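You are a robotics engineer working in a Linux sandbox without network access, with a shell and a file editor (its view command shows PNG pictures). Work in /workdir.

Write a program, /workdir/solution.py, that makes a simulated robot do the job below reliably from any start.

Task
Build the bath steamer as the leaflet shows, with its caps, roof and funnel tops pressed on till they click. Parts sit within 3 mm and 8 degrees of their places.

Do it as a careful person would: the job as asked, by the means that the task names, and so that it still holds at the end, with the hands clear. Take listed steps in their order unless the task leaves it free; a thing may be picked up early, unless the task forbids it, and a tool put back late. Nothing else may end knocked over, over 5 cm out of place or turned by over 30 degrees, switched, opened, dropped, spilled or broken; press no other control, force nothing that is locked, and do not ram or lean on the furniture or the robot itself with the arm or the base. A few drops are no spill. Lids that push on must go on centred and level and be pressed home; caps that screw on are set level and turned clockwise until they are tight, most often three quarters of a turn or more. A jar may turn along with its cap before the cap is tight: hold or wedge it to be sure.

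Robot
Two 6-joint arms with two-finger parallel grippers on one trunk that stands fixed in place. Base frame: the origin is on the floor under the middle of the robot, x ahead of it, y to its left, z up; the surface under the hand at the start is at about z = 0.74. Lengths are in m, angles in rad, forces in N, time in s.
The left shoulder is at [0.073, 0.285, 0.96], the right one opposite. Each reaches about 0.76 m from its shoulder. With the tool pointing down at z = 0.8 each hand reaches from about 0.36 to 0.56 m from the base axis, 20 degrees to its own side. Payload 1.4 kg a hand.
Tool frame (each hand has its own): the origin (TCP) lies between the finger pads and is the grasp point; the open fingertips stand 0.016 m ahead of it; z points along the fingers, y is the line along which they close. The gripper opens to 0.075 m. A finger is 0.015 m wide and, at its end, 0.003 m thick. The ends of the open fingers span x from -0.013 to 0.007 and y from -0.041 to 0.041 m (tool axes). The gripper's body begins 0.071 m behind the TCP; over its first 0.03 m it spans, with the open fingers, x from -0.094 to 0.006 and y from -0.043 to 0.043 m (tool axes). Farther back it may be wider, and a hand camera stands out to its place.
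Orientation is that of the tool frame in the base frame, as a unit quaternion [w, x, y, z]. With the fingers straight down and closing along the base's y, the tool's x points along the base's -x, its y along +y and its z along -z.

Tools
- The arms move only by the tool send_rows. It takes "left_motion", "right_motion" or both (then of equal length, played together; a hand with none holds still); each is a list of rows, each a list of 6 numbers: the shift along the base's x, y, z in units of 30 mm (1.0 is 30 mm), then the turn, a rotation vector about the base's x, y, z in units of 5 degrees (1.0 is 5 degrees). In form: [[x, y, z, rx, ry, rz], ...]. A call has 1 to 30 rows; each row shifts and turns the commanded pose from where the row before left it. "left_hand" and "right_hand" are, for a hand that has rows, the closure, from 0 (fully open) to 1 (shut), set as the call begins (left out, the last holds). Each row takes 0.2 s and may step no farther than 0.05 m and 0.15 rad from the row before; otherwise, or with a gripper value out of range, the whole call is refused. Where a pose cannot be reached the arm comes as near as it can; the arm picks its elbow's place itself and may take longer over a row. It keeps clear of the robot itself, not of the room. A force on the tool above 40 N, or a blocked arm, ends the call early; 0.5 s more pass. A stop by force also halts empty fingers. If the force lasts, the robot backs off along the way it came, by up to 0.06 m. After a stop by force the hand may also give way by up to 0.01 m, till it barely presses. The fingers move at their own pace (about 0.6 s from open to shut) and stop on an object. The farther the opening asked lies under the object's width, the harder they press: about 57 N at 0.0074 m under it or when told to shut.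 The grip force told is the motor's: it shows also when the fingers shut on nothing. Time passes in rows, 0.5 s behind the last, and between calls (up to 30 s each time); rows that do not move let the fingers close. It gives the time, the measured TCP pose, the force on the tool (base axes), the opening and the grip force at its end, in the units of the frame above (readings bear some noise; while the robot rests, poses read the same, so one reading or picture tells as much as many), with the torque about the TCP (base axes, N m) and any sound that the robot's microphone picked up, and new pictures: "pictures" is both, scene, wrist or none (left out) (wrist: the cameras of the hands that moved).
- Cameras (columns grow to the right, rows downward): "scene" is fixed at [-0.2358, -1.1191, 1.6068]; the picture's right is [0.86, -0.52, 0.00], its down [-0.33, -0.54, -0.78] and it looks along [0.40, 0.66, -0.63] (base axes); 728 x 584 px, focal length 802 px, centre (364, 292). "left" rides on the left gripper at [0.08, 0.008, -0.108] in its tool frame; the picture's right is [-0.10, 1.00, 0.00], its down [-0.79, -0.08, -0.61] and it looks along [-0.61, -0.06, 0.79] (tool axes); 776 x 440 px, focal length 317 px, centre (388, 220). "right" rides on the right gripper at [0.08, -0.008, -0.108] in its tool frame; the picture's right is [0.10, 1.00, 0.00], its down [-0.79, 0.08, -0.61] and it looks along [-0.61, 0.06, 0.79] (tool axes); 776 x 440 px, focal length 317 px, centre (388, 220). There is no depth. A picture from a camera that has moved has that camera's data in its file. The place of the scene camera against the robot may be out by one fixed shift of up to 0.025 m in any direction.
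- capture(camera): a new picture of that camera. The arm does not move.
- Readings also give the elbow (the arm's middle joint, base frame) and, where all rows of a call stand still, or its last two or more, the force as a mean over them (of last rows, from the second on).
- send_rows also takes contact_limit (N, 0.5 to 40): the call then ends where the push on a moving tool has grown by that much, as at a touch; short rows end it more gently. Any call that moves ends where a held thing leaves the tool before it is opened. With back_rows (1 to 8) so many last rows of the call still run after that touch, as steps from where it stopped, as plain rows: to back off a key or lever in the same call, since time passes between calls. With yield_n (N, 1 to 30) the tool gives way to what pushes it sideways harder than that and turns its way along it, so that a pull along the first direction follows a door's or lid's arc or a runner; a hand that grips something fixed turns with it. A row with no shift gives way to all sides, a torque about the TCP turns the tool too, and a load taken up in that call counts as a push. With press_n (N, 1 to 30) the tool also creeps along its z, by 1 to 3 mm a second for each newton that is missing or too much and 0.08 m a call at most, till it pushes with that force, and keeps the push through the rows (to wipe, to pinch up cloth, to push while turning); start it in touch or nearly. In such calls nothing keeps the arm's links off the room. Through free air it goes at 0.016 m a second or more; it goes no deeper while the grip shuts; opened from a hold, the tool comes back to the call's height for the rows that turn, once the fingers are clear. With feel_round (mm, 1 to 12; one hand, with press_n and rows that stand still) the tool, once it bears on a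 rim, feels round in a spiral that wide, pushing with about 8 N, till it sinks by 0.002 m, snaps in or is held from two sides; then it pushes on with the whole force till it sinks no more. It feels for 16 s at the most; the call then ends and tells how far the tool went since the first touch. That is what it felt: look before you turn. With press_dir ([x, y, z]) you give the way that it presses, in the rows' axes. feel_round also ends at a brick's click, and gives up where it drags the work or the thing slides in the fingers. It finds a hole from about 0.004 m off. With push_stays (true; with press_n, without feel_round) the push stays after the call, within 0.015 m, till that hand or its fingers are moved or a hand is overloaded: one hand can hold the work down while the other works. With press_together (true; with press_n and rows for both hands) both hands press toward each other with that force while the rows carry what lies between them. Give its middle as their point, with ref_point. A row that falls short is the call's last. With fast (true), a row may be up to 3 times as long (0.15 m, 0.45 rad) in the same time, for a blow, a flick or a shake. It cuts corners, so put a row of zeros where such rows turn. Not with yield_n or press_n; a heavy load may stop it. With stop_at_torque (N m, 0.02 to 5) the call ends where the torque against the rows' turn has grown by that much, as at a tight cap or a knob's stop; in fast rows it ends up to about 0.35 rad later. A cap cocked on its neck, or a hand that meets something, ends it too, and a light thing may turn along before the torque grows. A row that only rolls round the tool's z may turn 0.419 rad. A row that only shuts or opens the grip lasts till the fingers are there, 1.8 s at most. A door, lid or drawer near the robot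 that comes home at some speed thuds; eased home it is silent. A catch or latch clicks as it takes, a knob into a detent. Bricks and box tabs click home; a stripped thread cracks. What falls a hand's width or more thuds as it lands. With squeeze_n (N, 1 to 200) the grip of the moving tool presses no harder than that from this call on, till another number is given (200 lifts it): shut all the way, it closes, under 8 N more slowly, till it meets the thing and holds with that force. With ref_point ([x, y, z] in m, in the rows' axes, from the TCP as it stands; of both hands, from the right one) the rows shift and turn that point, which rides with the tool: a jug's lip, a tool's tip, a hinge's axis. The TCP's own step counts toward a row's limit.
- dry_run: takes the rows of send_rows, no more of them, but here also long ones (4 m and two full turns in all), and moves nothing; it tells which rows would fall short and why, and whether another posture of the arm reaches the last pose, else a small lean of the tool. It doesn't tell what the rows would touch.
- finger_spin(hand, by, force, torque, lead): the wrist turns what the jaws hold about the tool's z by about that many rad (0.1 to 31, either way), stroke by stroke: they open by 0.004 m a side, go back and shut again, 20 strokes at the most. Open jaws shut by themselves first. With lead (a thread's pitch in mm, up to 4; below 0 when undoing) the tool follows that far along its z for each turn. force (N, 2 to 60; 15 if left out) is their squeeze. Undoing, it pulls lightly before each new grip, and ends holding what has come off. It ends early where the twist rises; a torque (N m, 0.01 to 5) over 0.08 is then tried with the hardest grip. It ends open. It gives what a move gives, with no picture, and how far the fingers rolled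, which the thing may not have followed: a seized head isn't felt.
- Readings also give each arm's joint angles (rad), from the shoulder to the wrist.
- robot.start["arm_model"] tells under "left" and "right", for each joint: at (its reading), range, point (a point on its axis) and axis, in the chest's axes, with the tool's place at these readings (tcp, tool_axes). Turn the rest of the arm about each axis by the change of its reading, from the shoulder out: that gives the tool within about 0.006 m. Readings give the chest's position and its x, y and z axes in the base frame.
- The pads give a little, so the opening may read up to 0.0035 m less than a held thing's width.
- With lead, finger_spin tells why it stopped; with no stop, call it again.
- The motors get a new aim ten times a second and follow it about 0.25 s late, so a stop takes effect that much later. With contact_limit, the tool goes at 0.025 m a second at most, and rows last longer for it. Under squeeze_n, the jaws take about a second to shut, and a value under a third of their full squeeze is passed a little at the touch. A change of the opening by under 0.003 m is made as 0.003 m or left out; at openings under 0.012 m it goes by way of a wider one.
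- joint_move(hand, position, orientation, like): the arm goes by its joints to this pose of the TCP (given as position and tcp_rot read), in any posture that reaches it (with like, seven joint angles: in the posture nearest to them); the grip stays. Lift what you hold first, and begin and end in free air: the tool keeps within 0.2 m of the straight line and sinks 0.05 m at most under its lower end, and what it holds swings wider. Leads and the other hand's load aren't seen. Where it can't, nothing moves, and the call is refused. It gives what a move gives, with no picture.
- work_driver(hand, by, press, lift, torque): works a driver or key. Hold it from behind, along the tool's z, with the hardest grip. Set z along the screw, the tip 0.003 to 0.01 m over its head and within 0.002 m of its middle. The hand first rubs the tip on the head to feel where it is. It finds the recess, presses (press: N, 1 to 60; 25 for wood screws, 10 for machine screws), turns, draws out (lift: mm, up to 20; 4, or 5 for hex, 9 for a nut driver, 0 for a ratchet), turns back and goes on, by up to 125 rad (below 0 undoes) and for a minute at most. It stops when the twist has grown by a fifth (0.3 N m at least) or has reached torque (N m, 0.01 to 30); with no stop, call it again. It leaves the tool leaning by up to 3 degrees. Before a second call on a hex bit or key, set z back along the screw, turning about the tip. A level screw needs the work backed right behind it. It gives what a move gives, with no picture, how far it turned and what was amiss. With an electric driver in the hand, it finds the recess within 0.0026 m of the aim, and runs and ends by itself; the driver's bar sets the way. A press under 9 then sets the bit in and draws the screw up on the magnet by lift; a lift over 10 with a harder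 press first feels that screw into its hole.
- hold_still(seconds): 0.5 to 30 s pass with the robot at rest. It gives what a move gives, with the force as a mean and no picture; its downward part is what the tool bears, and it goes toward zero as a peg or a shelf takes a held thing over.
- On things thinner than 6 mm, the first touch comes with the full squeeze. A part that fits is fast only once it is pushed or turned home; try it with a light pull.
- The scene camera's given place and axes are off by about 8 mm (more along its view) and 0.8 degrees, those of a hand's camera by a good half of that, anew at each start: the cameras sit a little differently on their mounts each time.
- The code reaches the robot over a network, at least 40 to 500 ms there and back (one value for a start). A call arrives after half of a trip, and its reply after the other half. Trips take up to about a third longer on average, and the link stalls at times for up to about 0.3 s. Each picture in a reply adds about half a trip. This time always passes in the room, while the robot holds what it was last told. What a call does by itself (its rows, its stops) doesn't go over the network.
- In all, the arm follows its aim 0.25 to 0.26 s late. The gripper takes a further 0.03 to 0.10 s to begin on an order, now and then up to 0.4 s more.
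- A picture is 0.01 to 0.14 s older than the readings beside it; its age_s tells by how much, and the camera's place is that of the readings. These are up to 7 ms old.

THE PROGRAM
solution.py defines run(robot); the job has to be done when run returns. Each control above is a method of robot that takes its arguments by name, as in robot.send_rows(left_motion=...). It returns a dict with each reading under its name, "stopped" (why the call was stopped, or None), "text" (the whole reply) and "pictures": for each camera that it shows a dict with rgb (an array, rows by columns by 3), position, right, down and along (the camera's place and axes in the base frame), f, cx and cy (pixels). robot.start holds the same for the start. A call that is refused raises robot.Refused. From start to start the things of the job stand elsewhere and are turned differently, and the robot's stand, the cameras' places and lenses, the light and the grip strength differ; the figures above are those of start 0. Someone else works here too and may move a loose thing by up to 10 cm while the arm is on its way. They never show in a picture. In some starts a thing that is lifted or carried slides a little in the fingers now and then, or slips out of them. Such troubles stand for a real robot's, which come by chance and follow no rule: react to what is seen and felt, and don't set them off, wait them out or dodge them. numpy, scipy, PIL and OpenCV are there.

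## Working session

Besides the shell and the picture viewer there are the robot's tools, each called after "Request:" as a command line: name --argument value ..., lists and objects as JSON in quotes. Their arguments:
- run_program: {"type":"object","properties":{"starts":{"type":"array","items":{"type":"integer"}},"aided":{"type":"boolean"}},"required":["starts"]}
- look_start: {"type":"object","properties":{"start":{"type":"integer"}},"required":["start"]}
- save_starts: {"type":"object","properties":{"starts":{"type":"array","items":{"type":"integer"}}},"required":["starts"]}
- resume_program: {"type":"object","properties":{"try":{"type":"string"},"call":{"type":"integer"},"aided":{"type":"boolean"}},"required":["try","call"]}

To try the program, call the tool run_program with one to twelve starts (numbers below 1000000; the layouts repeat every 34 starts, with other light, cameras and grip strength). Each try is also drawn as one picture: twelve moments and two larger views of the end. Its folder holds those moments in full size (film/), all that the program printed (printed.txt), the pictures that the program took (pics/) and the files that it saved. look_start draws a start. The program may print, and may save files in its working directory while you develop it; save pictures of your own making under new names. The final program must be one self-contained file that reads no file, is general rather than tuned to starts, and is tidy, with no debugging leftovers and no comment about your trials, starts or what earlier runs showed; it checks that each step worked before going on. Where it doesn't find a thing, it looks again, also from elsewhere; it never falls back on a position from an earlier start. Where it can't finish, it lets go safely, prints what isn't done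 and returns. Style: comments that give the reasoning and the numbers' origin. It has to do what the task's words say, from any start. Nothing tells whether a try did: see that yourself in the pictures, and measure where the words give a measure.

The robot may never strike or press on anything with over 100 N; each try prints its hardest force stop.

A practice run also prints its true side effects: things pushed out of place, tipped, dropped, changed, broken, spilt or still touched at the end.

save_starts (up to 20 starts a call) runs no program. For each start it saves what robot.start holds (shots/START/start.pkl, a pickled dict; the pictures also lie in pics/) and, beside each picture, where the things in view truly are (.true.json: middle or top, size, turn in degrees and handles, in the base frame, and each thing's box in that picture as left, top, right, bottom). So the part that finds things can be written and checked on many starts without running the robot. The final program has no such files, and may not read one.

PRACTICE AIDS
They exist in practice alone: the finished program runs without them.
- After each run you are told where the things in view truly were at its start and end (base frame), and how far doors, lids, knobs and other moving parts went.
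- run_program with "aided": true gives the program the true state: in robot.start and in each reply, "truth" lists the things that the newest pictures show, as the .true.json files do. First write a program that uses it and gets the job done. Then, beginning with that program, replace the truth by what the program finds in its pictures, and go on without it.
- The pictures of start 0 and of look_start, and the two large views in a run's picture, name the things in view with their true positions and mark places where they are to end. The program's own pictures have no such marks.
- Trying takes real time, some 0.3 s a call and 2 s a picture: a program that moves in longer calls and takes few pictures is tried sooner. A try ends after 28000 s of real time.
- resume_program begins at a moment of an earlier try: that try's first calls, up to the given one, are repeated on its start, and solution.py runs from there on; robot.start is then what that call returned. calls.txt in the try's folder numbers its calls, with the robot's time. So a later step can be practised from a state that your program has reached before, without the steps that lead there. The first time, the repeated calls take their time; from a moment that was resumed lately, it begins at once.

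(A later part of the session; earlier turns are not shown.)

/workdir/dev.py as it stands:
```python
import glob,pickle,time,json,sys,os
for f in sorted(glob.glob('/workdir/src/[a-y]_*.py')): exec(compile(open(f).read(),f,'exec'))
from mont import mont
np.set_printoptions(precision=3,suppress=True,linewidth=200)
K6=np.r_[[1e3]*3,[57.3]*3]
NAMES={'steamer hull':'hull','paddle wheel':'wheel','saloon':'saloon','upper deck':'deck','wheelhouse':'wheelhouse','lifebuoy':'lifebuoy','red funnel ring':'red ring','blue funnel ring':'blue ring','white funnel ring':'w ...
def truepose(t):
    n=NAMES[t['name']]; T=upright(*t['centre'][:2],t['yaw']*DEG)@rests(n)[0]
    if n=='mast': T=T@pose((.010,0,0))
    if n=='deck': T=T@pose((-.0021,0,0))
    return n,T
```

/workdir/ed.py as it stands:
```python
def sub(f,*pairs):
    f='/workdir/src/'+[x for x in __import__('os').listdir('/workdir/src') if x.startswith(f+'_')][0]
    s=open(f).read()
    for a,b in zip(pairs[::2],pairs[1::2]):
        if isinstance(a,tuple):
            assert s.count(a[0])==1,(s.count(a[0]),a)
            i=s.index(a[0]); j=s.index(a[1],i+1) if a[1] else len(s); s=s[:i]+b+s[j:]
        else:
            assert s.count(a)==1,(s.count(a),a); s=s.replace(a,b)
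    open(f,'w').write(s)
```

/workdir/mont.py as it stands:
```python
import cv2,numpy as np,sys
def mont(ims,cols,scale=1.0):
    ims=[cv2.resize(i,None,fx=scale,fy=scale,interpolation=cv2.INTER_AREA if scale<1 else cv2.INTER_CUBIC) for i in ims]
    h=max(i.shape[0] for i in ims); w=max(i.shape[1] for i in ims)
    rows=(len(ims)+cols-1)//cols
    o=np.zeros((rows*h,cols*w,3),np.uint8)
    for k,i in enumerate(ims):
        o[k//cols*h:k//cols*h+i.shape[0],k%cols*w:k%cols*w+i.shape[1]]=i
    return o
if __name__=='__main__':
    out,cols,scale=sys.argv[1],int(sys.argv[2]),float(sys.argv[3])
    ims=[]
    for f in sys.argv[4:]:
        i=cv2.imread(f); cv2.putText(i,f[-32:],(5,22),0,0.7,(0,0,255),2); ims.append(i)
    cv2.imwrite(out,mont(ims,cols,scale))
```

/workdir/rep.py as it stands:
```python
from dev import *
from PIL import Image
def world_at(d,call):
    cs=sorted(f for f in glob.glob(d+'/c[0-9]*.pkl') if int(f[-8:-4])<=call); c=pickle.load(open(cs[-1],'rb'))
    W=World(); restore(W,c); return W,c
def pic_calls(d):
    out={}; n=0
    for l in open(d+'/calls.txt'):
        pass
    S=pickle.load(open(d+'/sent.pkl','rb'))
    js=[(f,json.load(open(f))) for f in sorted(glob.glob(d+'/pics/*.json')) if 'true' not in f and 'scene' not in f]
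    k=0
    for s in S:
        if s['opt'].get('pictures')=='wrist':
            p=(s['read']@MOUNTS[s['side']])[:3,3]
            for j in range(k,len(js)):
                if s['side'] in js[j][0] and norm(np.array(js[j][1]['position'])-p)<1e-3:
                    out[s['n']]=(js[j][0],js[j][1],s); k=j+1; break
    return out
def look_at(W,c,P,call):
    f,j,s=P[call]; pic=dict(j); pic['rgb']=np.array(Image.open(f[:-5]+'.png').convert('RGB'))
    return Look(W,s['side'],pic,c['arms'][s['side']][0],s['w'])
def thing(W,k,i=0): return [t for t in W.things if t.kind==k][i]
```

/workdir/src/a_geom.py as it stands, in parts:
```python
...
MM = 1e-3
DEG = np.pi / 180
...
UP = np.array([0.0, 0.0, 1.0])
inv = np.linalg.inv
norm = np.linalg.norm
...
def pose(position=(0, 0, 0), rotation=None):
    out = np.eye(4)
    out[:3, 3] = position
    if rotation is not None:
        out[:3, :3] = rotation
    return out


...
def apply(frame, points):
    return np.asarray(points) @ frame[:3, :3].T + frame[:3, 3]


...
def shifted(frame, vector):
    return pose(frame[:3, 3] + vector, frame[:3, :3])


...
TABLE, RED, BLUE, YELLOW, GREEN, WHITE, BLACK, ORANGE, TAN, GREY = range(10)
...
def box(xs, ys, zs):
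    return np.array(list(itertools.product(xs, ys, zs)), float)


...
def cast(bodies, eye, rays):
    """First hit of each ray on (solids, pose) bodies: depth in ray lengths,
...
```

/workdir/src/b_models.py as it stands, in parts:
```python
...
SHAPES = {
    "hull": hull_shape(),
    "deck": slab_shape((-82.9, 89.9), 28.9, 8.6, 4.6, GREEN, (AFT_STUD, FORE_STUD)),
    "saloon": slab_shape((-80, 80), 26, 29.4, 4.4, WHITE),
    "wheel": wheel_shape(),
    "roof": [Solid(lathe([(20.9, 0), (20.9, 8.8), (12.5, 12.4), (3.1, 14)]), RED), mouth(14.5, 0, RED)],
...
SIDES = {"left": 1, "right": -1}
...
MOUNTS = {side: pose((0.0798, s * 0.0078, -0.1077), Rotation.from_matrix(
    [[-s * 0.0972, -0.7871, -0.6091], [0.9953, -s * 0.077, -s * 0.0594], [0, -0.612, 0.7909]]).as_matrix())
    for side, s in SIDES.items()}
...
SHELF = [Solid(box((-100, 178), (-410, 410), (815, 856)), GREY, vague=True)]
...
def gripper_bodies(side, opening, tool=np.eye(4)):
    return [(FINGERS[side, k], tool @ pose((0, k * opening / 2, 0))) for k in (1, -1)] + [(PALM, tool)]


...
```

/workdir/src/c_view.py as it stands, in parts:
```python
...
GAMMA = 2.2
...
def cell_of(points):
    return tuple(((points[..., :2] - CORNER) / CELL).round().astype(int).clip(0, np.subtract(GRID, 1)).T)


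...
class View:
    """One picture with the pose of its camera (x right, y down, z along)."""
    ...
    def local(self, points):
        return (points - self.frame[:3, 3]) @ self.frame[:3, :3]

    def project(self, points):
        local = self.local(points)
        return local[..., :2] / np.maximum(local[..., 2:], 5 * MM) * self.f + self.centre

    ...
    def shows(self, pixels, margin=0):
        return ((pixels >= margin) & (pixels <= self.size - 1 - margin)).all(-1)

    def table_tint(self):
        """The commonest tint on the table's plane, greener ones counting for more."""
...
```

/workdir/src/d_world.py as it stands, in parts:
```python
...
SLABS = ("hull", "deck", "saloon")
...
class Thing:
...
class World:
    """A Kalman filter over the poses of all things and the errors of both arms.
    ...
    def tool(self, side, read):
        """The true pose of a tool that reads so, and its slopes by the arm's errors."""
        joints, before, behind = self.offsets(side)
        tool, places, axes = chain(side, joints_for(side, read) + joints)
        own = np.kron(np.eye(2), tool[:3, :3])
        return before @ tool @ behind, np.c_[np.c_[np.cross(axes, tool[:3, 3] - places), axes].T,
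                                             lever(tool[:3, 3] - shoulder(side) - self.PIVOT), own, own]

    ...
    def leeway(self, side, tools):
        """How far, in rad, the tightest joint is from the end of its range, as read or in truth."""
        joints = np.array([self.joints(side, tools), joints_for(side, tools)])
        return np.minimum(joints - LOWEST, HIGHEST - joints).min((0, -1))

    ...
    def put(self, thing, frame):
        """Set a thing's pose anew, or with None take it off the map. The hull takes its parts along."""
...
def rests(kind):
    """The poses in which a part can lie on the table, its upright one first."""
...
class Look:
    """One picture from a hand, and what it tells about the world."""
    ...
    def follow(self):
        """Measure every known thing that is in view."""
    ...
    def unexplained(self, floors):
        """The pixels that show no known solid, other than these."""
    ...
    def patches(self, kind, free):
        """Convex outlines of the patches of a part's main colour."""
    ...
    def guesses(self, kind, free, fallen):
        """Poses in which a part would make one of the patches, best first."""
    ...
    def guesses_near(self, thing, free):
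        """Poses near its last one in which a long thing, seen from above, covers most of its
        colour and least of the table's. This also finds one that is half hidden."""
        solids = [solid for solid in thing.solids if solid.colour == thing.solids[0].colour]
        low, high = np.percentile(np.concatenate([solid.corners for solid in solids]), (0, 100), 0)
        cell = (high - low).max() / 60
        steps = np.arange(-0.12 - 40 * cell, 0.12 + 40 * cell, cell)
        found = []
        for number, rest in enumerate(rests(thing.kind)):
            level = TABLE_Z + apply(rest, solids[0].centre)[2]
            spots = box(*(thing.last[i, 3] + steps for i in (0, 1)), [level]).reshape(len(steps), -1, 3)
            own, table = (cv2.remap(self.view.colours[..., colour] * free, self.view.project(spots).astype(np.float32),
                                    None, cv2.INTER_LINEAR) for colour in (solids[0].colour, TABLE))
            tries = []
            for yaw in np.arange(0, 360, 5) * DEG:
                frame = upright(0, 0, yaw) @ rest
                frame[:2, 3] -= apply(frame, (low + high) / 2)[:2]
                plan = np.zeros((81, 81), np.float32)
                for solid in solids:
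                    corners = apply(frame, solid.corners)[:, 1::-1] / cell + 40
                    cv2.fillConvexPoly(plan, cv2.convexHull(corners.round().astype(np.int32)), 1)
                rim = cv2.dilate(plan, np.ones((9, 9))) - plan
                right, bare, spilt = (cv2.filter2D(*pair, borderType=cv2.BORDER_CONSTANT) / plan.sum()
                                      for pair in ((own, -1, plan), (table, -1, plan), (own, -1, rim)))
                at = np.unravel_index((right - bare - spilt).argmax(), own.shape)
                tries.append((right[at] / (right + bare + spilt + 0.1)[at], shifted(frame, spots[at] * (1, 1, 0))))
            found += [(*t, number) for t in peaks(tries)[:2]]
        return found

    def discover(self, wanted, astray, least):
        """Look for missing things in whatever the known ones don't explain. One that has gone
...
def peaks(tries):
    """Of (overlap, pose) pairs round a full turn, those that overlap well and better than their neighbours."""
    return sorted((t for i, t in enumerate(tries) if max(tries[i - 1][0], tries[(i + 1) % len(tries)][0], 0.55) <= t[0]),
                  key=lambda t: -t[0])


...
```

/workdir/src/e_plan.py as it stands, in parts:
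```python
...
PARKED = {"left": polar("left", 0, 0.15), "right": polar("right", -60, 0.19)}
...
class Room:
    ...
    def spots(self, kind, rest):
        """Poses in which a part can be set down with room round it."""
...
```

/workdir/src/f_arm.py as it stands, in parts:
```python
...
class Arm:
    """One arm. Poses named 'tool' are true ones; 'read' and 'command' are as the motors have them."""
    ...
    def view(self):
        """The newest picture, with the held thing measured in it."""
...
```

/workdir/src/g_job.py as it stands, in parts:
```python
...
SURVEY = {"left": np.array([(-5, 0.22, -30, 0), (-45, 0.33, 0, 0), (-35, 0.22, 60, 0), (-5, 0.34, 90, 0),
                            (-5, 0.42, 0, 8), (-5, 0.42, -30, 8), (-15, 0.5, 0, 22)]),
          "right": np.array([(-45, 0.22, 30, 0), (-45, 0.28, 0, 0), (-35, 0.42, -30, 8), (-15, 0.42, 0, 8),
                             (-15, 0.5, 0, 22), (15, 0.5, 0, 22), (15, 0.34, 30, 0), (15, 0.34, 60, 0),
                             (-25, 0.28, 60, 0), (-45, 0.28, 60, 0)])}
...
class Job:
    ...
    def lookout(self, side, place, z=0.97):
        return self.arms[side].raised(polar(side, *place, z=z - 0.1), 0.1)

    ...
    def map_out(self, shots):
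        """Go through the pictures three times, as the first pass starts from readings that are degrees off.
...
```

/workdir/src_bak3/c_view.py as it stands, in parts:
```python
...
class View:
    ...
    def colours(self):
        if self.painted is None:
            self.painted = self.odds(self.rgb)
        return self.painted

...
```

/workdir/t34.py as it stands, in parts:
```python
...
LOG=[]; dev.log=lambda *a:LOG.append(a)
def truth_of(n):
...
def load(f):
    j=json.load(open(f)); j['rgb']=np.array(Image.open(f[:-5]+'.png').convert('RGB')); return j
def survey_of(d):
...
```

View /workdir/o.png

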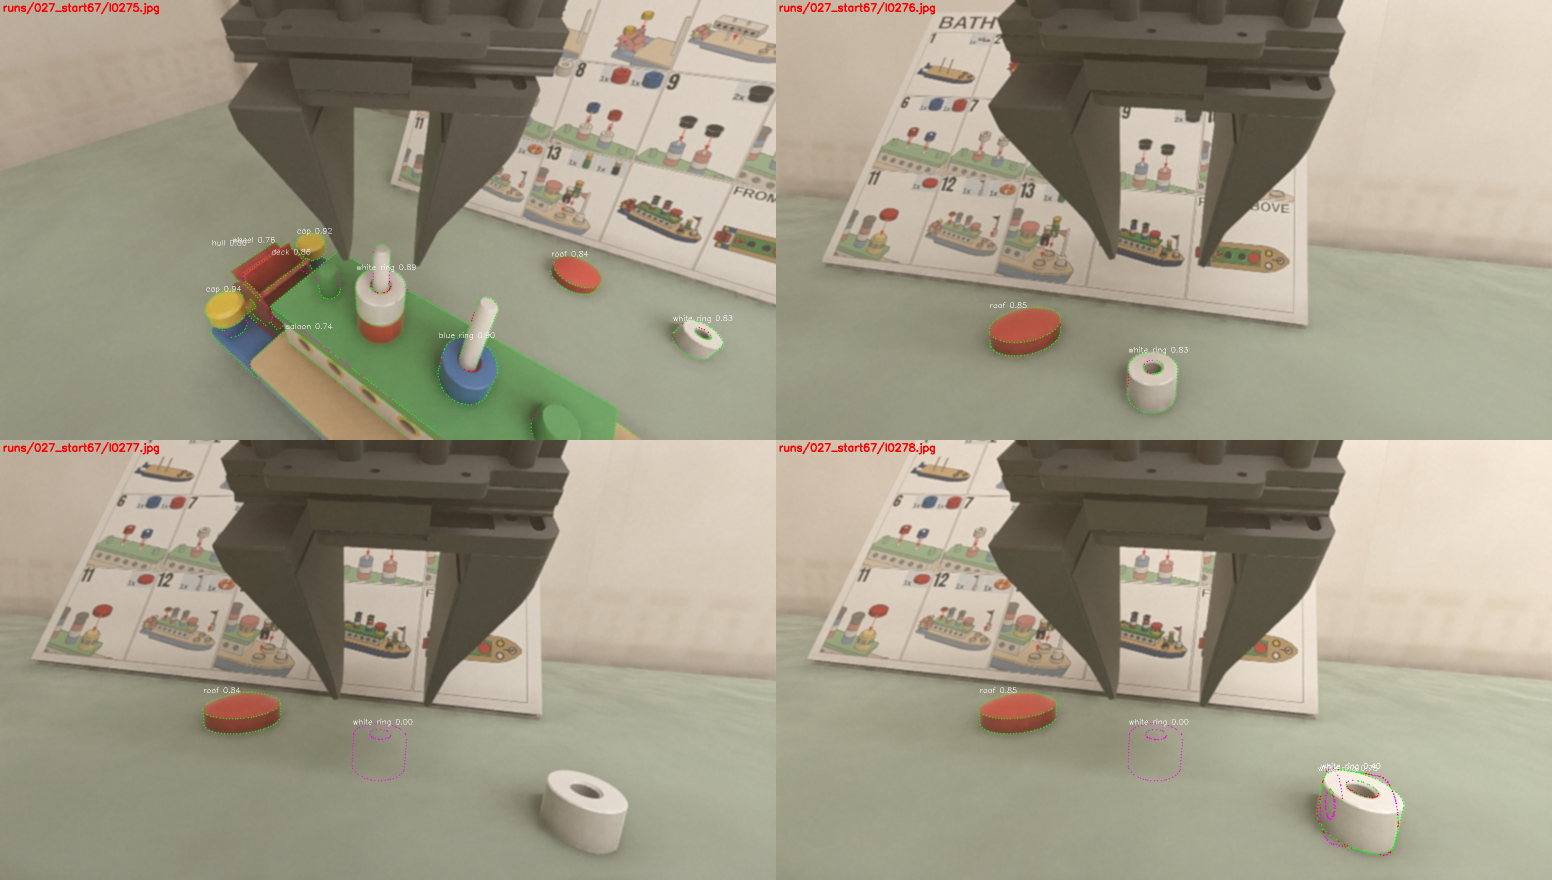

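```bash
cd /workdir && d=runs/027_start68; python3 mont.py o.png 2 0.5 $d/l0260.jpg $d/l0262.jpg $d/l0265.jpg $d/l0267.jpg; cat > t35.py <<'E'
# table tint per picture: outliers
from t34 import *
for d in sys.argv[1:]:
    for side in SIDES:
        T=[]; fs=[f for f in sorted(glob.glob(d+'/pics/*_'+side+'.json'))]
        for f in fs:
            p=load(f); v=View.__new__(View); v.frame=pose(p['position'],np.c_[p['right'],p['down'],p['along']]); v.f=p['f']; v.centre=np.array([p['cx'],p['cy']])-.5
            v.rgb=255*cv2.GaussianBlur((p['rgb'].astype(np.float32)/255)**GAMMA,(0,0),.8)**(1/GAMMA); v.size=np.array(v.rgb.shape[1::-1]); T.append(v.table_tint())
        T=np.array(T); m=np.median(T,0); D=T-m; bad=np.flatnonzero((np.hypot(D[:,0],D[:,1])>.045)|(abs(D[:,2])>.3))
        print(d[5:],side,len(T),m,D.std(0),[(os.path.basename(fs[i])[:3],D[i].astype(float).round(2).tolist()) for i in bad][:5],flush=True)
E
export OMP_NUM_THREADS=1 OPENBLAS_NUM_THREADS=1; python3 t35.py runs/027_start{68,66,67,42,60} > /tmp/a.txt 2>&1 & python3 t35.py runs/027_start{63,69,70,71,72} > /tmp/b.txt 2>&1; wait; cat /tmp/a.txt /tmp/b.txt
```

```text
027_start68 left 31 [-0.005 -0.121  5.043] [0.003 0.005 0.051] []
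027_start68 right 143 [ 0.021 -0.132  5.061] [0.017 0.016 0.077] [('302', [-0.09, -0.07, -0.05]), ('303', [-0.09, -0.07, -0.0]), ('304', [-0.09, -0.07, -0.01]), ('305', [-0.09, -0.07, 0.03]), ('306', [-0.09, -0.07, 0.04])]
027_start66 left 146 [-0.065 -0.094  4.994] [0.003 0.005 0.052] []
027_start66 right 345 [-0.012 -0.138  5.009] [0.004 0.007 0.063] []
027_start67 left 23 [-0.028 -0.117  4.939] [0.003 0.012 0.063] []
027_start67 right 137 [-0.006 -0.132  5.073] [0.004 0.01  0.068] []
027_start42 left 37 [ 0.013 -0.16   5.099] [0.004 0.013 0.065] []
027_start42 right 117 [ 0.038 -0.199  5.038] [0.004 0.008 0.061] []
027_start60 left 33 [-0.036 -0.058  5.112] [0.025 0.044 0.12 ] [('547', [-0.15, 0.25, -0.56])]
027_start60 right 132 [ 0.001 -0.114  5.058] [0.011 0.011 0.059] [('653', [-0.09, -0.08, 0.02]), ('665', [-0.09, -0.07, 0.02])]
027_start63 left 37 [-0.041 -0.123  5.028] [0.005 0.013 0.064] []
027_start63 right 128 [-0.053 -0.122  4.932] [0.003 0.008 0.065] []
027_start69 left 50 [-0.039 -0.124  5.029] [0.003 0.009 0.052] []
027_start69 right 99 [-0.027 -0.166  5.064] [0.005 0.01  0.08 ] []
027_start70 left 32 [-0.018 -0.148  5.103] [0.004 0.007 0.057] []
027_start70 right 127 [-0.043 -0.136  5.085] [0.004 0.009 0.073] []
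027_start71 left 18 [-0.016 -0.12   5.106] [0.003 0.008 0.046] []
027_start71 right 128 [-0.02  -0.118  4.915] [0.004 0.01  0.07 ] []
027_start72 left 45 [-0.023 -0.111  5.129] [0.004 0.007 0.048] []
027_start72 right 140 [-0.041 -0.116  4.893] [0.004 0.009 0.064] []
```

View /workdir/o.png

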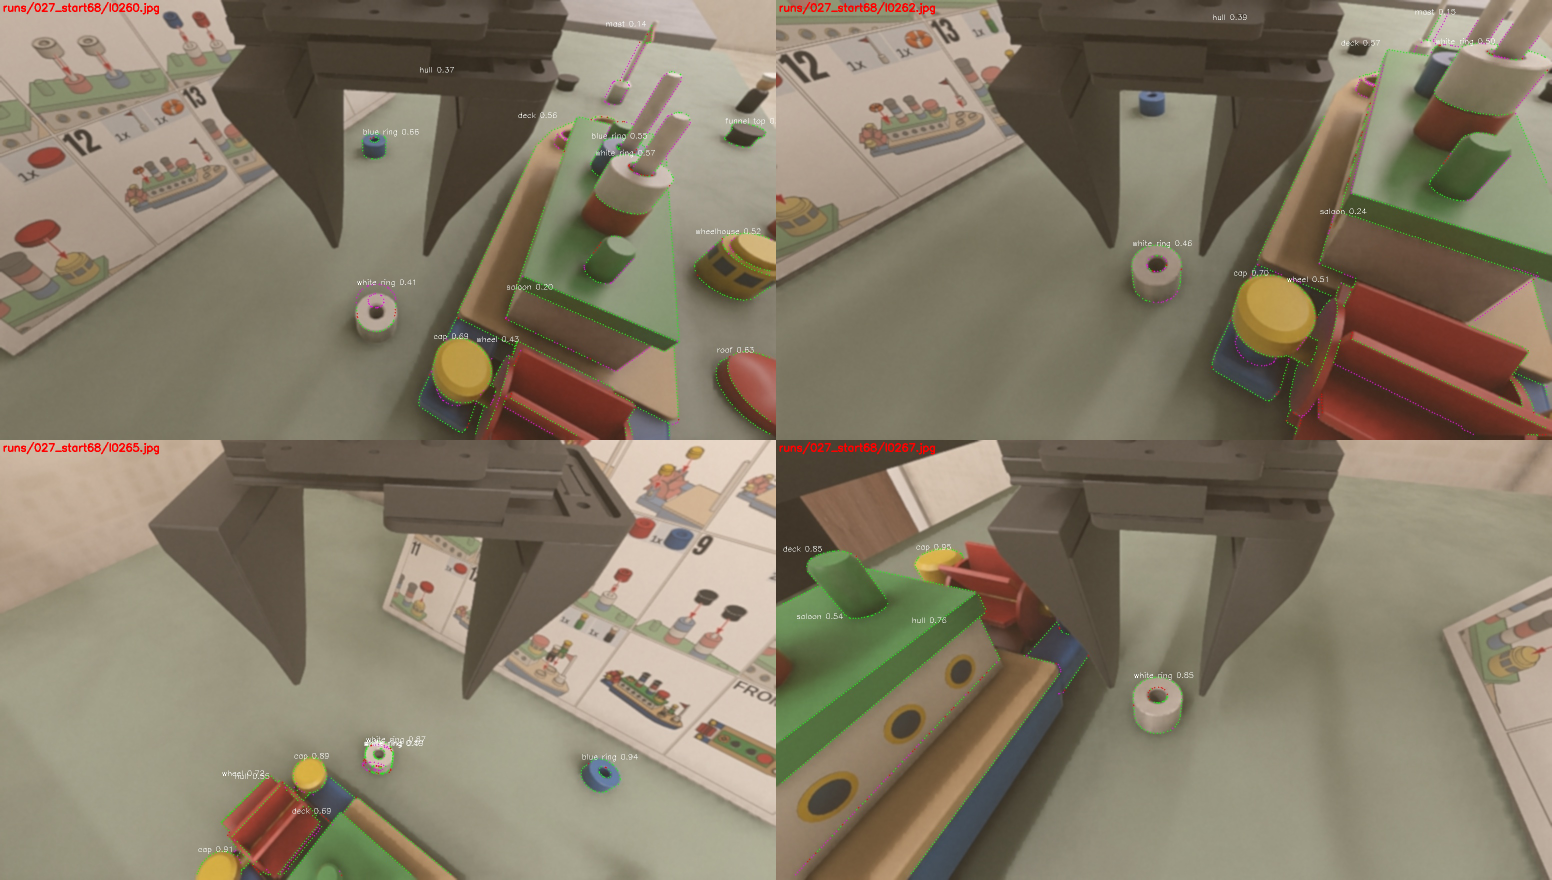

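```bash
cd /workdir && cat > /tmp/e3.py <<'E'
from ed import sub
sub('c','''    """One picture with the pose of its camera (x right, y down, z along)."""

    def __init__(self, picture, frame):''','''    """One picture with the pose of its camera (x right, y down, z along).
    tables gathers the table's tint in all of that camera's pictures."""

    def __init__(self, picture, frame, tables):''',
'''        self.table = self.table_tint()
''','''        # A camera's cast is steady to about 0.01; a tint far off that is something else's, such as a glaring deck's.
        tables.append(self.table_tint())
        usual = np.median(tables, 0)
        self.table = tables[-1] if norm((tables[-1] - usual)[:2]) < 0.045 else usual
''')
sub('d','View(picture, world.tool(side, self.read)[0] @ mount)','View(picture, world.tool(side, self.read)[0] @ mount, world.tables[side])',
'''        self.things = [Thing(kind''','''        self.tables = {side: [] for side in SIDES}
        self.things = [Thing(kind''')
E
PYTHONPATH=/workdir python3 /tmp/e3.py; cat > t36.py <<'E'
# crops of a place in the survey pictures: run x y
from t34 import *
ims=[]
for a in sys.argv[1:]:
    d,x,y=a.split(':'); job,shots=survey_of('runs/'+d); p=np.array([float(x)*MM,float(y)*MM,.76])
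    for i,(arm,pic,op) in enumerate(shots):
        L=Look(job.world,arm.side,pic,arm.mount,op); q=L.view.project(p)
        if L.view.shows(q,-15) and norm(L.view.local(p))<.6:
            im=cv2.getRectSubPix(pic['rgb'][:,:,::-1].copy(),(160,160),tuple(map(float,q)))[::-1,::-1].copy(); cv2.putText(im,'%s %d %.2f'%(d[-2:],i,norm(L.view.local(p))),(2,14),0,.5,(0,0,255)); ims.append(im)
cv2.imwrite('o.png',mont(ims,8,1.2))
E
python3 t36.py 027_start68:186:-564 027_start66:313:-333 027_start57:765:-331 024_start24:700:100
```

```text
(no output)
```

View /workdir/o.png

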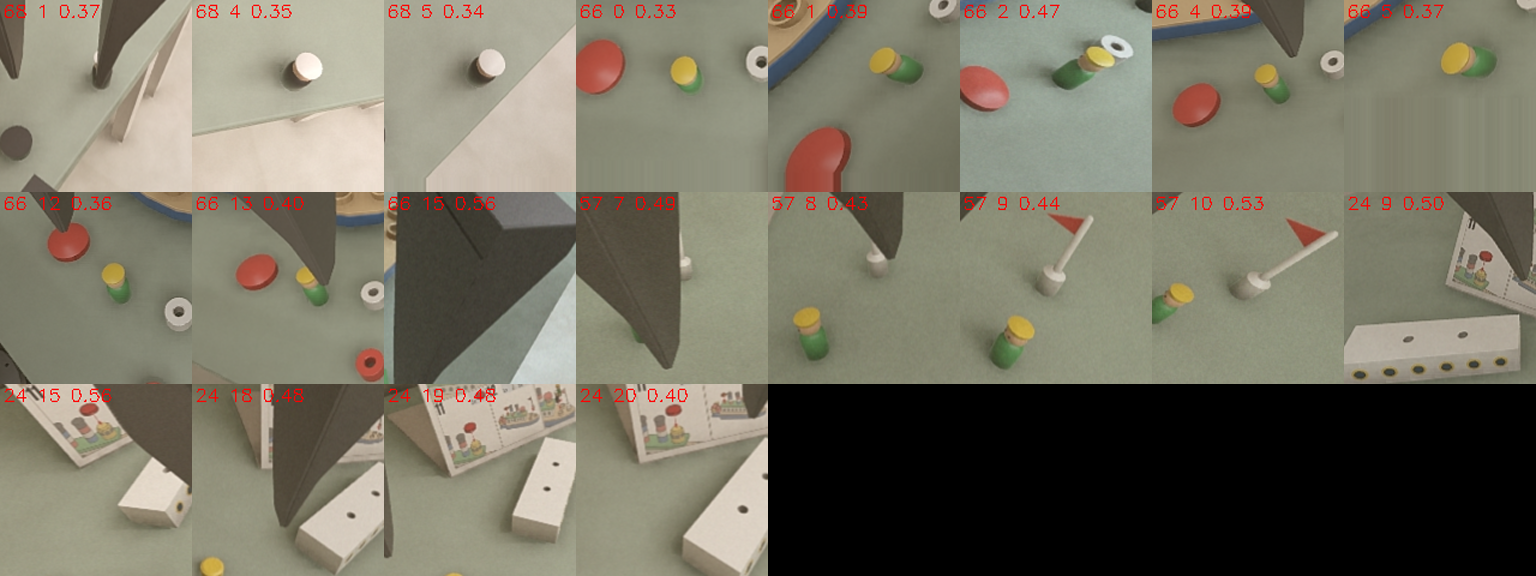

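```bash
cd /workdir && cat > /tmp/e3.py <<'E'
from ed import sub
sub('g','for least in (0.65, 0.55, 0.5):','for least, order in ((0.65, 1), (0.55, -1), (0.5, 1)):','for arm, picture, opening in shots:\n                seen','for arm, picture, opening in shots[::order]:\n                seen',
'Go through the pictures three times, as the first pass','Go through the pictures forth, back and forth, as the first pass')
E
PYTHONPATH=/workdir python3 /tmp/e3.py; cat > t37.py <<'E'
from dev import *
W=World(); job=Job.__new__(Job); job.world=W; job.arms={}
for s in SIDES: a=job.arms[s]=Arm.__new__(Arm); a.world=W; a.side=s
xs,ys=np.arange(.18,.81,.04),np.arange(.42,-.71,-.04); P=box(xs,ys,[.76])
def cover(side,tool):
    cam=tool@MOUNTS[side]; ok=np.ones(len(P),bool)
    for o in box((-.012,.012),(-.012,.012),(-.02,.025)):
        l=apply(inv(cam),P+o); q=l[:,:2]/l[:,2:]*317
        ok&=(abs(q[:,0])<380)&(abs(q[:,1])<212)&(l[:,2]>0)&(cast(gripper_bodies(side,.075,tool)+[(SHELF,np.eye(4))],cam[:3,3],P+o-cam[:3,3])[0]>1)
    d=P-cam[:3,3]; return ok&(norm(d,axis=1)<.53)&(norm(d[:,:2],axis=1)>.3*-d[:,2])
C=sum(cover(s,job.lookout(s,p)) for s in SIDES for p in SURVEY[s])+sum(cover(s,PARKED[s]) for s in SIDES)
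def show(C):
    for x,r in list(zip(xs,C.reshape(len(xs),-1)))[::-1]: print('%.2f'%x,''.join('%x'%v for v in r))
show(C)
T=np.array([truepose(t)[1][:2,3] for d in range(34) for f in glob.glob('shots/%d/pics/*.true.json'%d) for t in json.load(open(f))['things'] if t['name'] in NAMES])
w=(norm(P[:,None,:2]-T,axis=2)<.05).sum(1).clip(0,3)
cands=[(s,p) for s in SIDES for p in itertools.product(range(-75,25 if s=='right' else 5,10),(.22,.28,.34,.42,.5),range(-90,91,30)) for p in [p+({.42:8,.5:22}.get(p[1],0),)]]
cands=[(s,p,cover(s,job.lookout(s,p))) for s,p in cands if W.leeway(s,job.lookout(s,p))>.03 and (s=='right' or apply(job.lookout(s,p),box((-.1,.1),(-.05,.05),[-.1]))[:,1].max()<.4)]
for k in range(3):
    s,p,c=max(cands,key=lambda t:(w*(0.4**C-0.4**(C+t[2]))).sum()); print(s,p,(w*0.4**C).sum()); C=C+c
print((w*0.4**C).sum()); show(C*(w>0))
E
python3 t37.py
```

```text
0.78 22342123111111231222334320000
0.74 33343233321114345333434331211
0.70 43343334333233545533443332211
0.66 32343364434544455543333443212
0.62 44433554444444444543334433422
0.58 24433555544447334443444534323
0.54 23656765455544545555446543443
0.50 34556764656565554546456644554
0.46 23433654555665455444446645544
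0.42 22432443445445543343455444444
0.38 22343333555546442143455533343
0.34 01333324666675432244454333444
0.30 23324323346663554334444333544
0.26 33333334445464555433333233434
0.22 33322222334554455433211233344
0.18 11110000122221111000000123323
right (15, 0.34, -90, 0) 80.9376768
left (-45, 0.34, 60, 0) 62.10252288000001
right (-5, 0.42, -90, 8) 52.33395456000001
43.064087040000004
0.78 00040000000000000023440430000
0.74 03343230320004056444540440000
0.70 03343334333233656645550440000
0.66 00343364434545566654444550000
0.62 04433565555445555654445430000
0.58 04433666655448455544556534403
0.54 03656776566544767656568754553
0.50 34556775767566776758678855664
0.46 24533655666676577666668866654
0.42 03542444556556655555677665554
0.38 33454434666657553355677644453
0.34 12444435777786543355565333444
0.30 30435434346774665446555433540
0.26 00444445445464556545554343430
0.22 00000022334554455545433444340
0.18 00000000020221110111222333320
```

```bash
cd /workdir && cat > /tmp/e3.py <<'E'
from ed import sub
sub('d',('    def patches(self, kind, free):','        if colour == WHITE:'),'''    def patches(self, colours, free):
        """Convex outlines of the patches that these colours make."""
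        view = self.view
        mask = cv2.morphologyEx(np.uint8(view.colours[..., colours].sum(2) > 0.5) * free, cv2.MORPH_OPEN, np.ones((3, 3)))
        # White bands cut the lifebuoy's orange in four.
        masks = [cv2.morphologyEx(mask, cv2.MORPH_CLOSE, np.ones((15, 15) if ORANGE in colours else (5, 5)))]
''','        if colour == WHITE:  ','        if WHITE in colours:  ',
'''    def guesses(self, kind, free, fallen):
        """Poses in which a part would make one of the patches, best first."""''','''    def guesses(self, kind, colours, free, fallen):
        """Poses in which a part would make one of the patches of these colours, best first."""''',
'for solid in SHAPES[kind] if solid.colour == SHAPES[kind][0].colour])\n        middle','for solid in SHAPES[kind] if solid.colour in colours])\n        middle',
'self.patches(kind, free)','self.patches(colours, free)',
'''            tries, guesses = [], self.guesses(thing.kind, free, astray)
''','''            tries, guesses = [], self.guesses(thing.kind, colours[:1], free, astray)
            if thing.kind in ("sailor", "captain"):       # from above, the hat hides most of the coat
                guesses += self.guesses(thing.kind, colours, free, False)
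''',
'''            floors = [SHAPES[kind][0] for kind in SLABS if dropped and SHAPES[kind][0].colour != thing.solids[0].colour]
''','''            colours = [solid.colour for solid in thing.solids]
            floors = [SHAPES[kind][0] for kind in SLABS if dropped and SHAPES[kind][0].colour != colours[0]]
''')
E
PYTHONPATH=/workdir python3 /tmp/e3.py; export OMP_NUM_THREADS=1 OPENBLAS_NUM_THREADS=1; python3 t34.py runs/027_start* > /tmp/a.txt 2>&1 & python3 t34.py runs/024_start{18,19,20,22,24,25,27,28,30,31} runs/026_start{34,35} > /tmp/b.txt 2>&1; wait; cat /tmp/a.txt /tmp/b.txt
```

```text
027_start41 32s missing [] off [] few [[], []]
027_start42 28s missing [] off [] few [[], []]
027_start57 94s missing [] off [] few [[(mast, 2)], []]
027_start60 34s missing [] off [] few [[], []]
027_start63 31s missing [] off [] few [[], []]
027_start66 28s missing [] off [] few [[], []]
027_start67 77s missing [] off [] few [[], []]
027_start68 29s missing [captain] off [] few [[(captain, 2)], [(captain, 2)]]
027_start69 26s missing [] off [] few [[], []]
027_start70 26s missing [] off [] few [[], []]
027_start71 27s missing [] off [] few [[], []]
027_start72 24s missing [] off [] few [[], []]
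024_start18 28s missing [] off [] few [[], []]
024_start19 66s missing [] off [] few [[(mast, 2)], []]
024_start20 34s missing [] off [] few [[], []]
024_start22 26s missing [mast] off [] few [[(mast, 0)], [(mast, 0)]]
024_start24 36s missing [saloon] off [] few [[(saloon, 0)], [(saloon, 0)]]
024_start25 31s missing [] off [] few [[], []]
024_start27 27s missing [] off [] few [[], []]
024_start28 34s missing [] off [] few [[], []]
024_start30 25s missing [] off [] few [[], []]
024_start31 32s missing [] off [] few [[], []]
026_start34 27s missing [] off [] few [[], []]
026_start35 23s missing [] off [] few [[], []]
```

```bash
cd /workdir && cat > t38.py <<'E'
from t34 import *
ims=[]
for a in sys.argv[1:]:
    d,k=a.split(':'); job,shots=survey_of('runs/'+d); job.map_out(shots); W=job.world
    F=[F for n,F in truth_of(int(d.split('start')[1])) if n==k][0]; p=F[:3,3]+UP*.02; print(a,p,[l for l in LOG if len(l)>1 and str(l[1])==k][:6]); LOG.clear()
    for i,(arm,pic,op) in enumerate(shots):
        L=Look(W,arm.side,pic,arm.mount,op); q=L.view.project(p)
        if L.view.shows(q,-15) and norm(L.view.local(p))<.6:
            L.follow(); im=pic['rgb'][:,:,::-1].copy()
            for pa in L.patches([WHITE],L.unexplained([])): cv2.polylines(im,[pa.astype(np.int32)],True,(255,0,0))
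            g=L.guesses(k,[WHITE],L.unexplained([]),False); L.notes=[]; L.discover([thing(W,k)],False,.5); W.put(thing(W,k),None)
            print(i,[(round(-x,2),round(float(f.share),2)) for _,f,x,_ in L.notes])
            im=cv2.getRectSubPix(im,(220,220),tuple(map(float,q)))[::-1,::-1].copy(); cv2.putText(im,'%s %d %.2f'%(d[-2:],i,norm(L.view.local(p))),(2,14),0,.5,(0,0,255)); ims.append(im)
cv2.imwrite('o.png',mont(ims,6,1.1))
E
python3 t38.py 024_start24:saloon 024_start22:mast
```

```text
024_start24:saloon [0.634 0.043 0.76 ] []
2 []
9 []
10 []
11 []
15 []
16 []
18 []
19 []
20 []
024_start22:mast [ 0.587 -0.287  0.76 ] []
0 []
4 []
5 []
7 []
8 []
9 []
10 []
11 []
12 []
13 []
```

View /workdir/o.png

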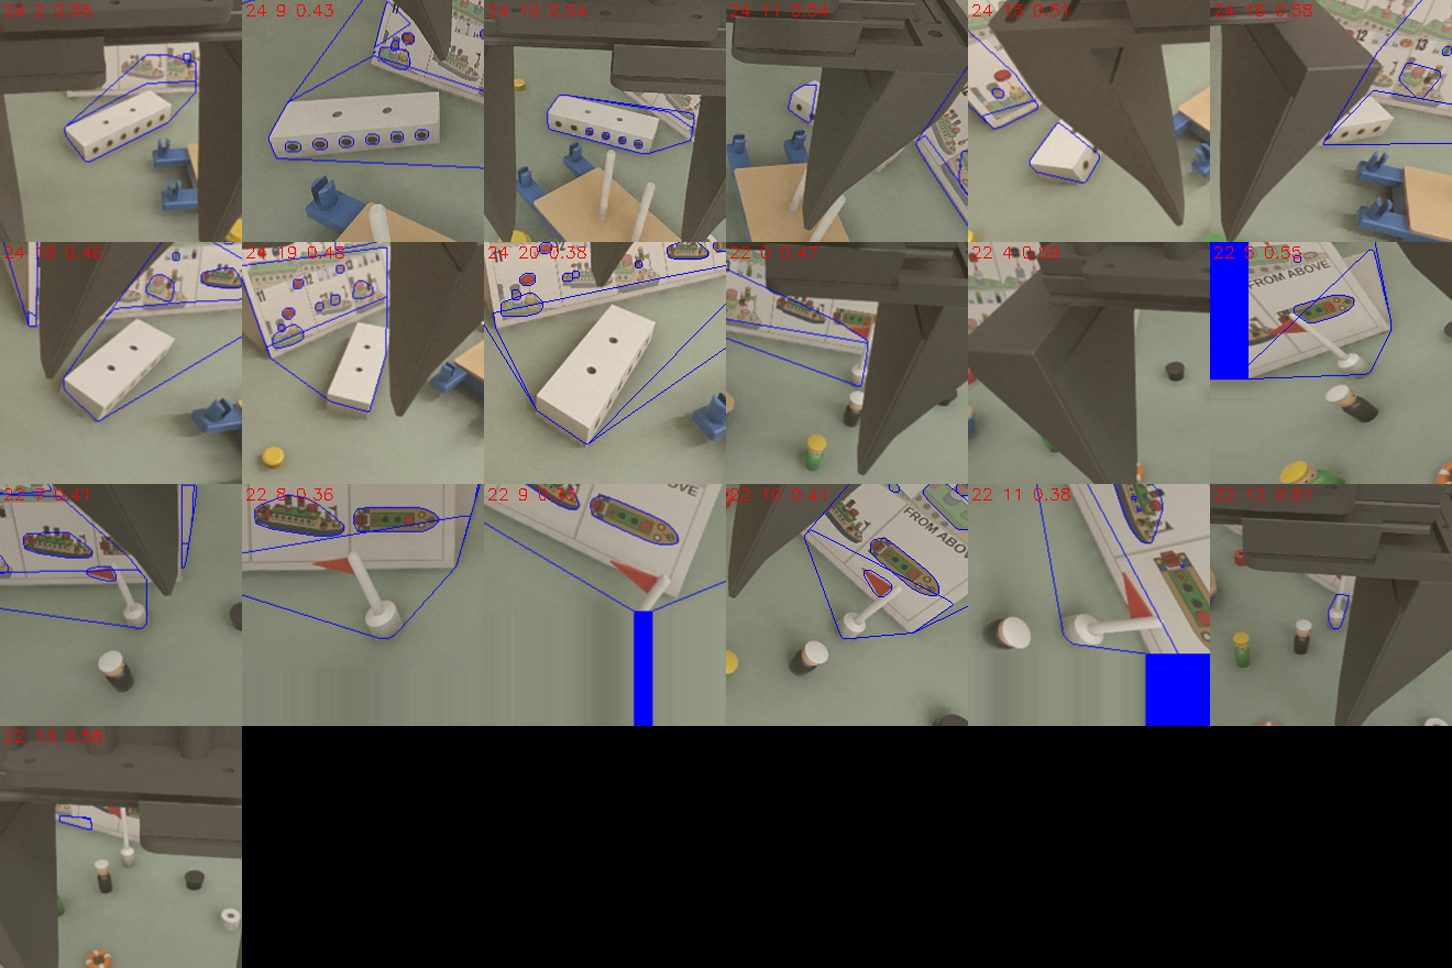

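```bash
cd /workdir && cat > /tmp/e3.py <<'E'
from ed import sub
sub('d',('    def patches(self, colours, free):','    def floor_under'),'''    def patches(self, colours, free):
        """Convex outlines of the patches that these colours make. White bands cut the lifebuoy's orange in four."""
        mask = np.uint8(self.view.colours[..., colours].sum(2) > 0.5) * free
        for operation, size in ((cv2.MORPH_OPEN, 3), (cv2.MORPH_CLOSE, 15 if ORANGE in colours else 5)):
            mask = cv2.morphologyEx(mask, operation, np.ones((size, size)))
        contours = cv2.findContours(mask, cv2.RETR_LIST, cv2.CHAIN_APPROX_SIMPLE)[0]
        return [cv2.convexHull(contour).astype(np.float32) for contour in contours]

''',
('    def guesses_near(self','        solids = [solid'),'''    def overlays(self, thing, free):
        """Poses, near its last one if it has any, in which a long thing seen from above covers most of its
        colour and least of the table's. This also finds one that is half hidden or runs into the leaflet."""
        near, reach, lies = (self.tool, 0.3, 1) if thing.last is None else (thing.last, 0.12, None)
''',
'np.arange(-0.12 - 40 * cell, 0.12 + 40 * cell, cell)','np.arange(-reach - 40 * cell, reach + 40 * cell, cell)',
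'for number, rest in enumerate(rests(thing.kind)):','for number, rest in enumerate(rests(thing.kind)[:lies]):',
'(thing.last[i, 3] + steps','(near[i, 3] + steps',
'''            if thing.last is not None and thing.kind in (*SLABS, "mast"):
                guesses += self.guesses_near(thing, free)
''','''            if thing.kind in (*SLABS, "mast") and least < 0.6:      # slow, so not on the first, strict pass
                guesses += self.overlays(thing, free)
''')
E
PYTHONPATH=/workdir python3 /tmp/e3.py; sed -i "s/L.follow(); im/W.put(thing(W,k),None); L.follow(); im/" t38.py;  python3 t38.py 024_start24:saloon > /tmp/a.txt &  python3 t38.py 024_start22:mast; wait; cat /tmp/a.txt
```

```text
024_start22:mast [ 0.587 -0.287  0.76 ] [('found', mast, np.float64(0.7148900168960352), array([ 580.07 , -303.043,  740.   ]), np.float64(1.0))]
0 [(np.float32(0.6), 0.5), (np.float32(0.6), 0.5)]
4 []
5 [(np.float32(0.7), 0.0), (np.float32(0.7), 0.0)]
7 [(np.float32(0.66), 0.22), (np.float32(0.66), 0.15)]
8 [(np.float32(0.63), 0.0), (np.float32(0.63), 0.0)]
9 [(np.float32(0.58), 0.19), (np.float32(0.58), 0.17)]
10 [(np.float32(0.6), 0.62), (np.float32(0.6), 0.62)]
11 [(np.float32(0.63), 0.71), (np.float32(0.63), 0.71)]
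12 [(np.float32(0.65), 0.17), (np.float32(0.65), 0.29)]
13 [(np.float32(0.61), 0.28), (np.float32(0.61), 0.25)]
024_start24:saloon [0.634 0.043 0.76 ] [('found', saloon, np.float64(0.7497718763015682), array([637.076,  44.287, 740.   ]), np.float64(0.9999999999999999))]
2 [(np.float32(0.79), 0.44), (np.float32(0.79), 0.44)]
9 [(np.float32(0.78), 0.21), (np.float32(0.78), 0.21)]
10 [(np.float32(0.75), 0.09), (np.float32(0.75), 0.09)]
11 [(np.float32(0.8), 0.22), (np.float32(0.8), 0.23)]
15 [(np.float32(0.71), 0.18), (np.float32(0.71), 0.18)]
16 [(np.float32(0.73), 0.0), (np.float32(0.73), 0.0)]
18 [(np.float32(0.77), 0.43), (np.float32(0.77), 0.42)]
19 [(np.float32(0.77), 0.74), (np.float32(0.77), 0.74)]
20 [(np.float32(0.76), 0.34), (np.float32(0.76), 0.35)]
```

```bash
cd /workdir && cat > /tmp/e3.py <<'E'
from ed import sub
sub('d',('                right, bare, spilt = (','                tries.append((right'),'''                right, bare, spilt, clear = (cv2.filter2D(colour, -1, part, borderType=cv2.BORDER_CONSTANT) / plan.sum()
                                             for part in (plan, rim) for colour in (own, table))
                at = np.unravel_index((right * (1 + clear) - bare - spilt).argmax(), own.shape)
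''')
E
PYTHONPATH=/workdir python3 /tmp/e3.py; python3 - <<'E'
s=open('t38.py').read()
s=s.replace("print(i,[(round(-x,2),round(float(f.share),2)) for _,f,x,_ in L.notes])","""print(i,['%.2f %.2f d%.0f'%(-x,f.share,norm(f.frame[:3,3]-F[:3,3])*1e3) for _,f,x,_ in L.notes])
            for o,fr,_ in L.overlays(thing(W,k),L.unexplained([])): cv2.polylines(im,[cv2.convexHull(L.view.project(apply(fr,SHAPES[k][0].corners)).astype(np.int32))],True,(0,0,255))""")
open('t38.py','w').write(s)
E
python3 t38.py 024_start24:saloon 024_start22:mast
```

```text
024_start24:saloon [0.634 0.043 0.76 ] [('found', saloon, np.float64(0.7489070579905798), array([631.742,  52.287, 740.   ]), np.float64(0.9999999999999999))]
2 ['0.79 0.44 d412', '0.79 0.44 d410']
9 ['0.78 0.21 d279', '0.78 0.21 d279']
10 ['0.75 0.09 d463', '0.75 0.09 d465']
11 ['0.80 0.22 d275', '0.80 0.23 d275']
15 ['0.71 0.17 d560', '0.71 0.18 d561']
16 ['0.73 0.17 d584', '0.73 0.02 d602']
18 ['0.76 0.43 d170', '0.76 0.40 d177']
19 ['0.78 0.74 d4', '0.78 0.74 d4']
20 ['0.76 0.35 d238', '0.76 0.35 d237']
024_start22:mast [ 0.587 -0.287  0.76 ] [('found', mast, np.float64(0.7148900168960352), array([ 580.07 , -303.043,  740.   ]), np.float64(1.0))]
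0 ['0.59 0.50 d21', '0.59 0.50 d21']
4 []
5 ['0.57 0.57 d21', '0.57 0.57 d21']
7 ['0.56 0.66 d21', '0.56 0.67 d21']
8 ['0.55 0.73 d20', '0.55 0.73 d20']
9 []
10 ['0.60 0.62 d20', '0.60 0.62 d20']
11 ['0.63 0.71 d20', '0.63 0.71 d20']
12 []
13 []
```

View /workdir/o.png

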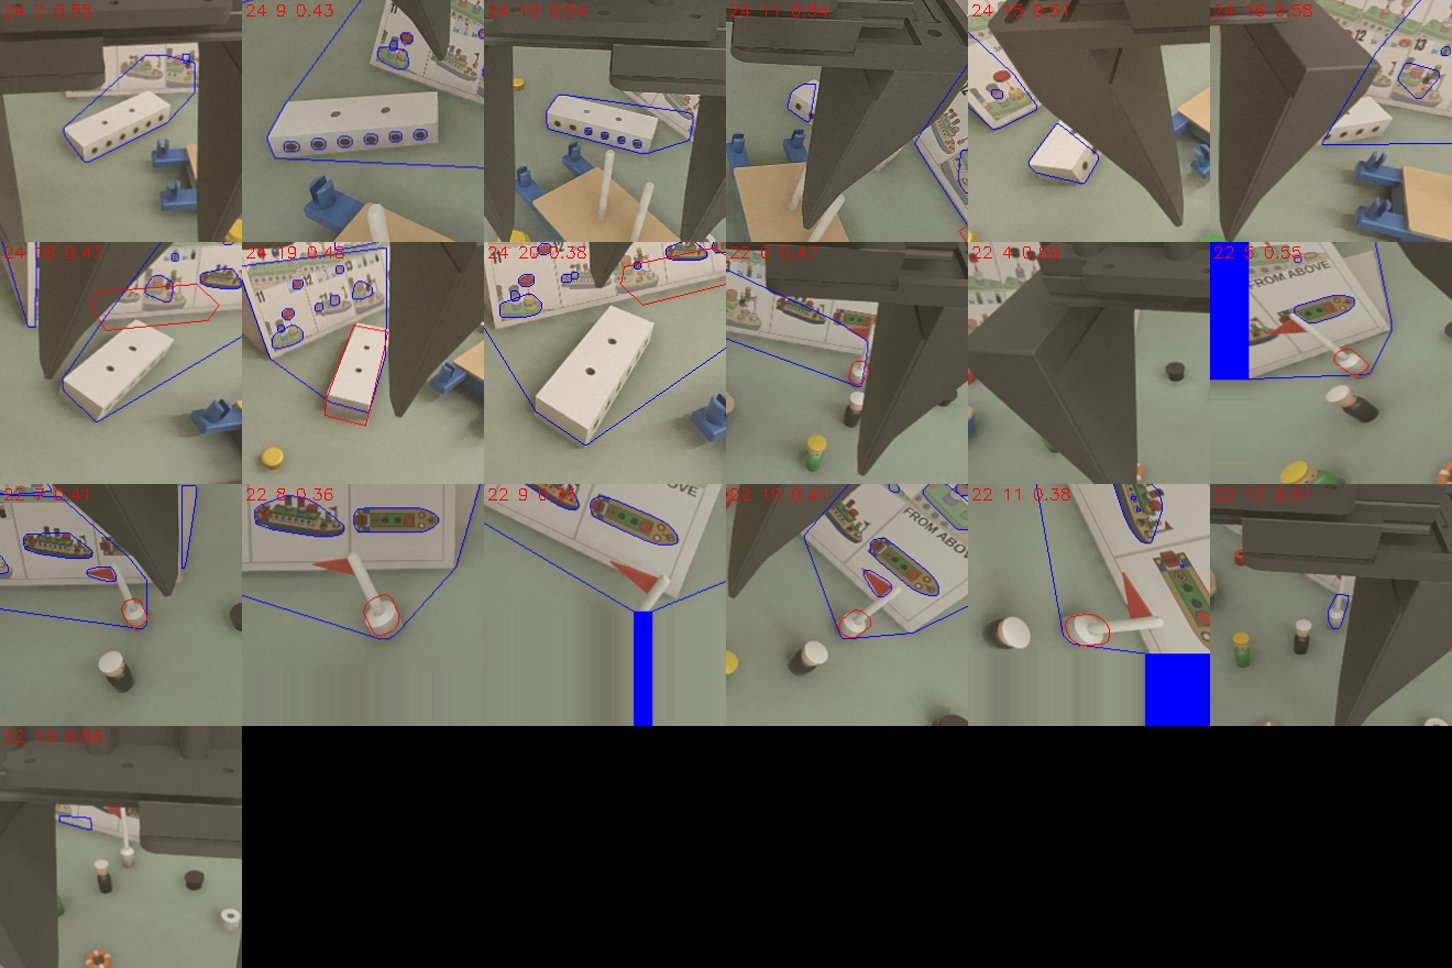

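```bash
cd /workdir && cat > /tmp/e3.py <<'E'
from ed import sub
sub('d',('                at = np.unravel_index((right * (1','        return found'),'''                good, bad = right * (1 + clear), bare + spilt
                at = np.unravel_index((good - bad).argmax(), own.shape)
                tries.append((good[at] / (good[at] + bad[at] + 0.15), shifted(frame, spots[at] * (1, 1, 0))))
            found += [(*t, number) for t in peaks(tries)[:2]]
''',
'''            tries = []
            for yaw in np.arange(0, 360, 5) * DEG:''','''            own *= cv2.dilate(tabletop, np.ones((5, 5)))[cell_of(spots)].T
            tries = []
            for yaw in np.arange(0, 360, 5) * DEG:''',
'def overlays(self, thing, free):','def overlays(self, thing, free, tabletop):','self.overlays(thing, free)','self.overlays(thing, free, table)')
E
PYTHONPATH=/workdir python3 /tmp/e3.py; sed -i 's/L.overlays(thing(W,k),L.unexplained(\[\]))/L.overlays(thing(W,k),L.unexplained([]),W.tabletop())/' t38.py; python3 t38.py 024_start24:saloon > /tmp/a.txt &  python3 t38.py 024_start22:mast; wait; cat /tmp/a.txt
```

```text
024_start22:mast [ 0.587 -0.287  0.76 ] [('found', mast, np.float64(0.6979841299716105), array([ 586.107, -299.095,  740.   ]), np.float64(1.0))]
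0 ['0.70 0.50 d20', '0.70 0.51 d20']
4 ['0.62 0.13 d568', '0.62 0.14 d566']
5 ['0.73 0.57 d20', '0.73 0.57 d20']
7 ['0.73 0.67 d19', '0.73 0.66 d19']
8 ['0.73 0.72 d19', '0.73 0.72 d19']
9 ['0.64 0.13 d357', '0.64 0.13 d358']
10 ['0.77 0.62 d19', '0.77 0.62 d19']
11 ['0.78 0.71 d19', '0.78 0.71 d19']
12 ['0.67 0.70 d20', '0.67 0.69 d20']
13 ['0.66 0.19 d472', '0.66 0.36 d474']
024_start24:saloon [0.634 0.043 0.76 ] [('found', saloon, np.float64(0.864359597854387), array([631.302,  50.861, 740.   ]), np.float64(1.0))]
2 ['0.74 0.81 d2', '0.74 0.80 d2']
9 ['0.82 0.36 d411', '0.82 0.36 d412']
10 ['0.70 0.91 d2', '0.70 0.91 d2']
11 ['0.78 0.22 d276', '0.78 0.23 d276']
15 ['0.72 0.46 d397', '0.72 0.47 d397']
16 ['0.70 0.20 d570', '0.70 0.20 d570']
18 ['0.77 0.43 d170', '0.77 0.42 d170']
19 ['0.80 0.74 d2', '0.80 0.74 d2']
20 ['0.78 0.86 d2', '0.78 0.87 d2']
```

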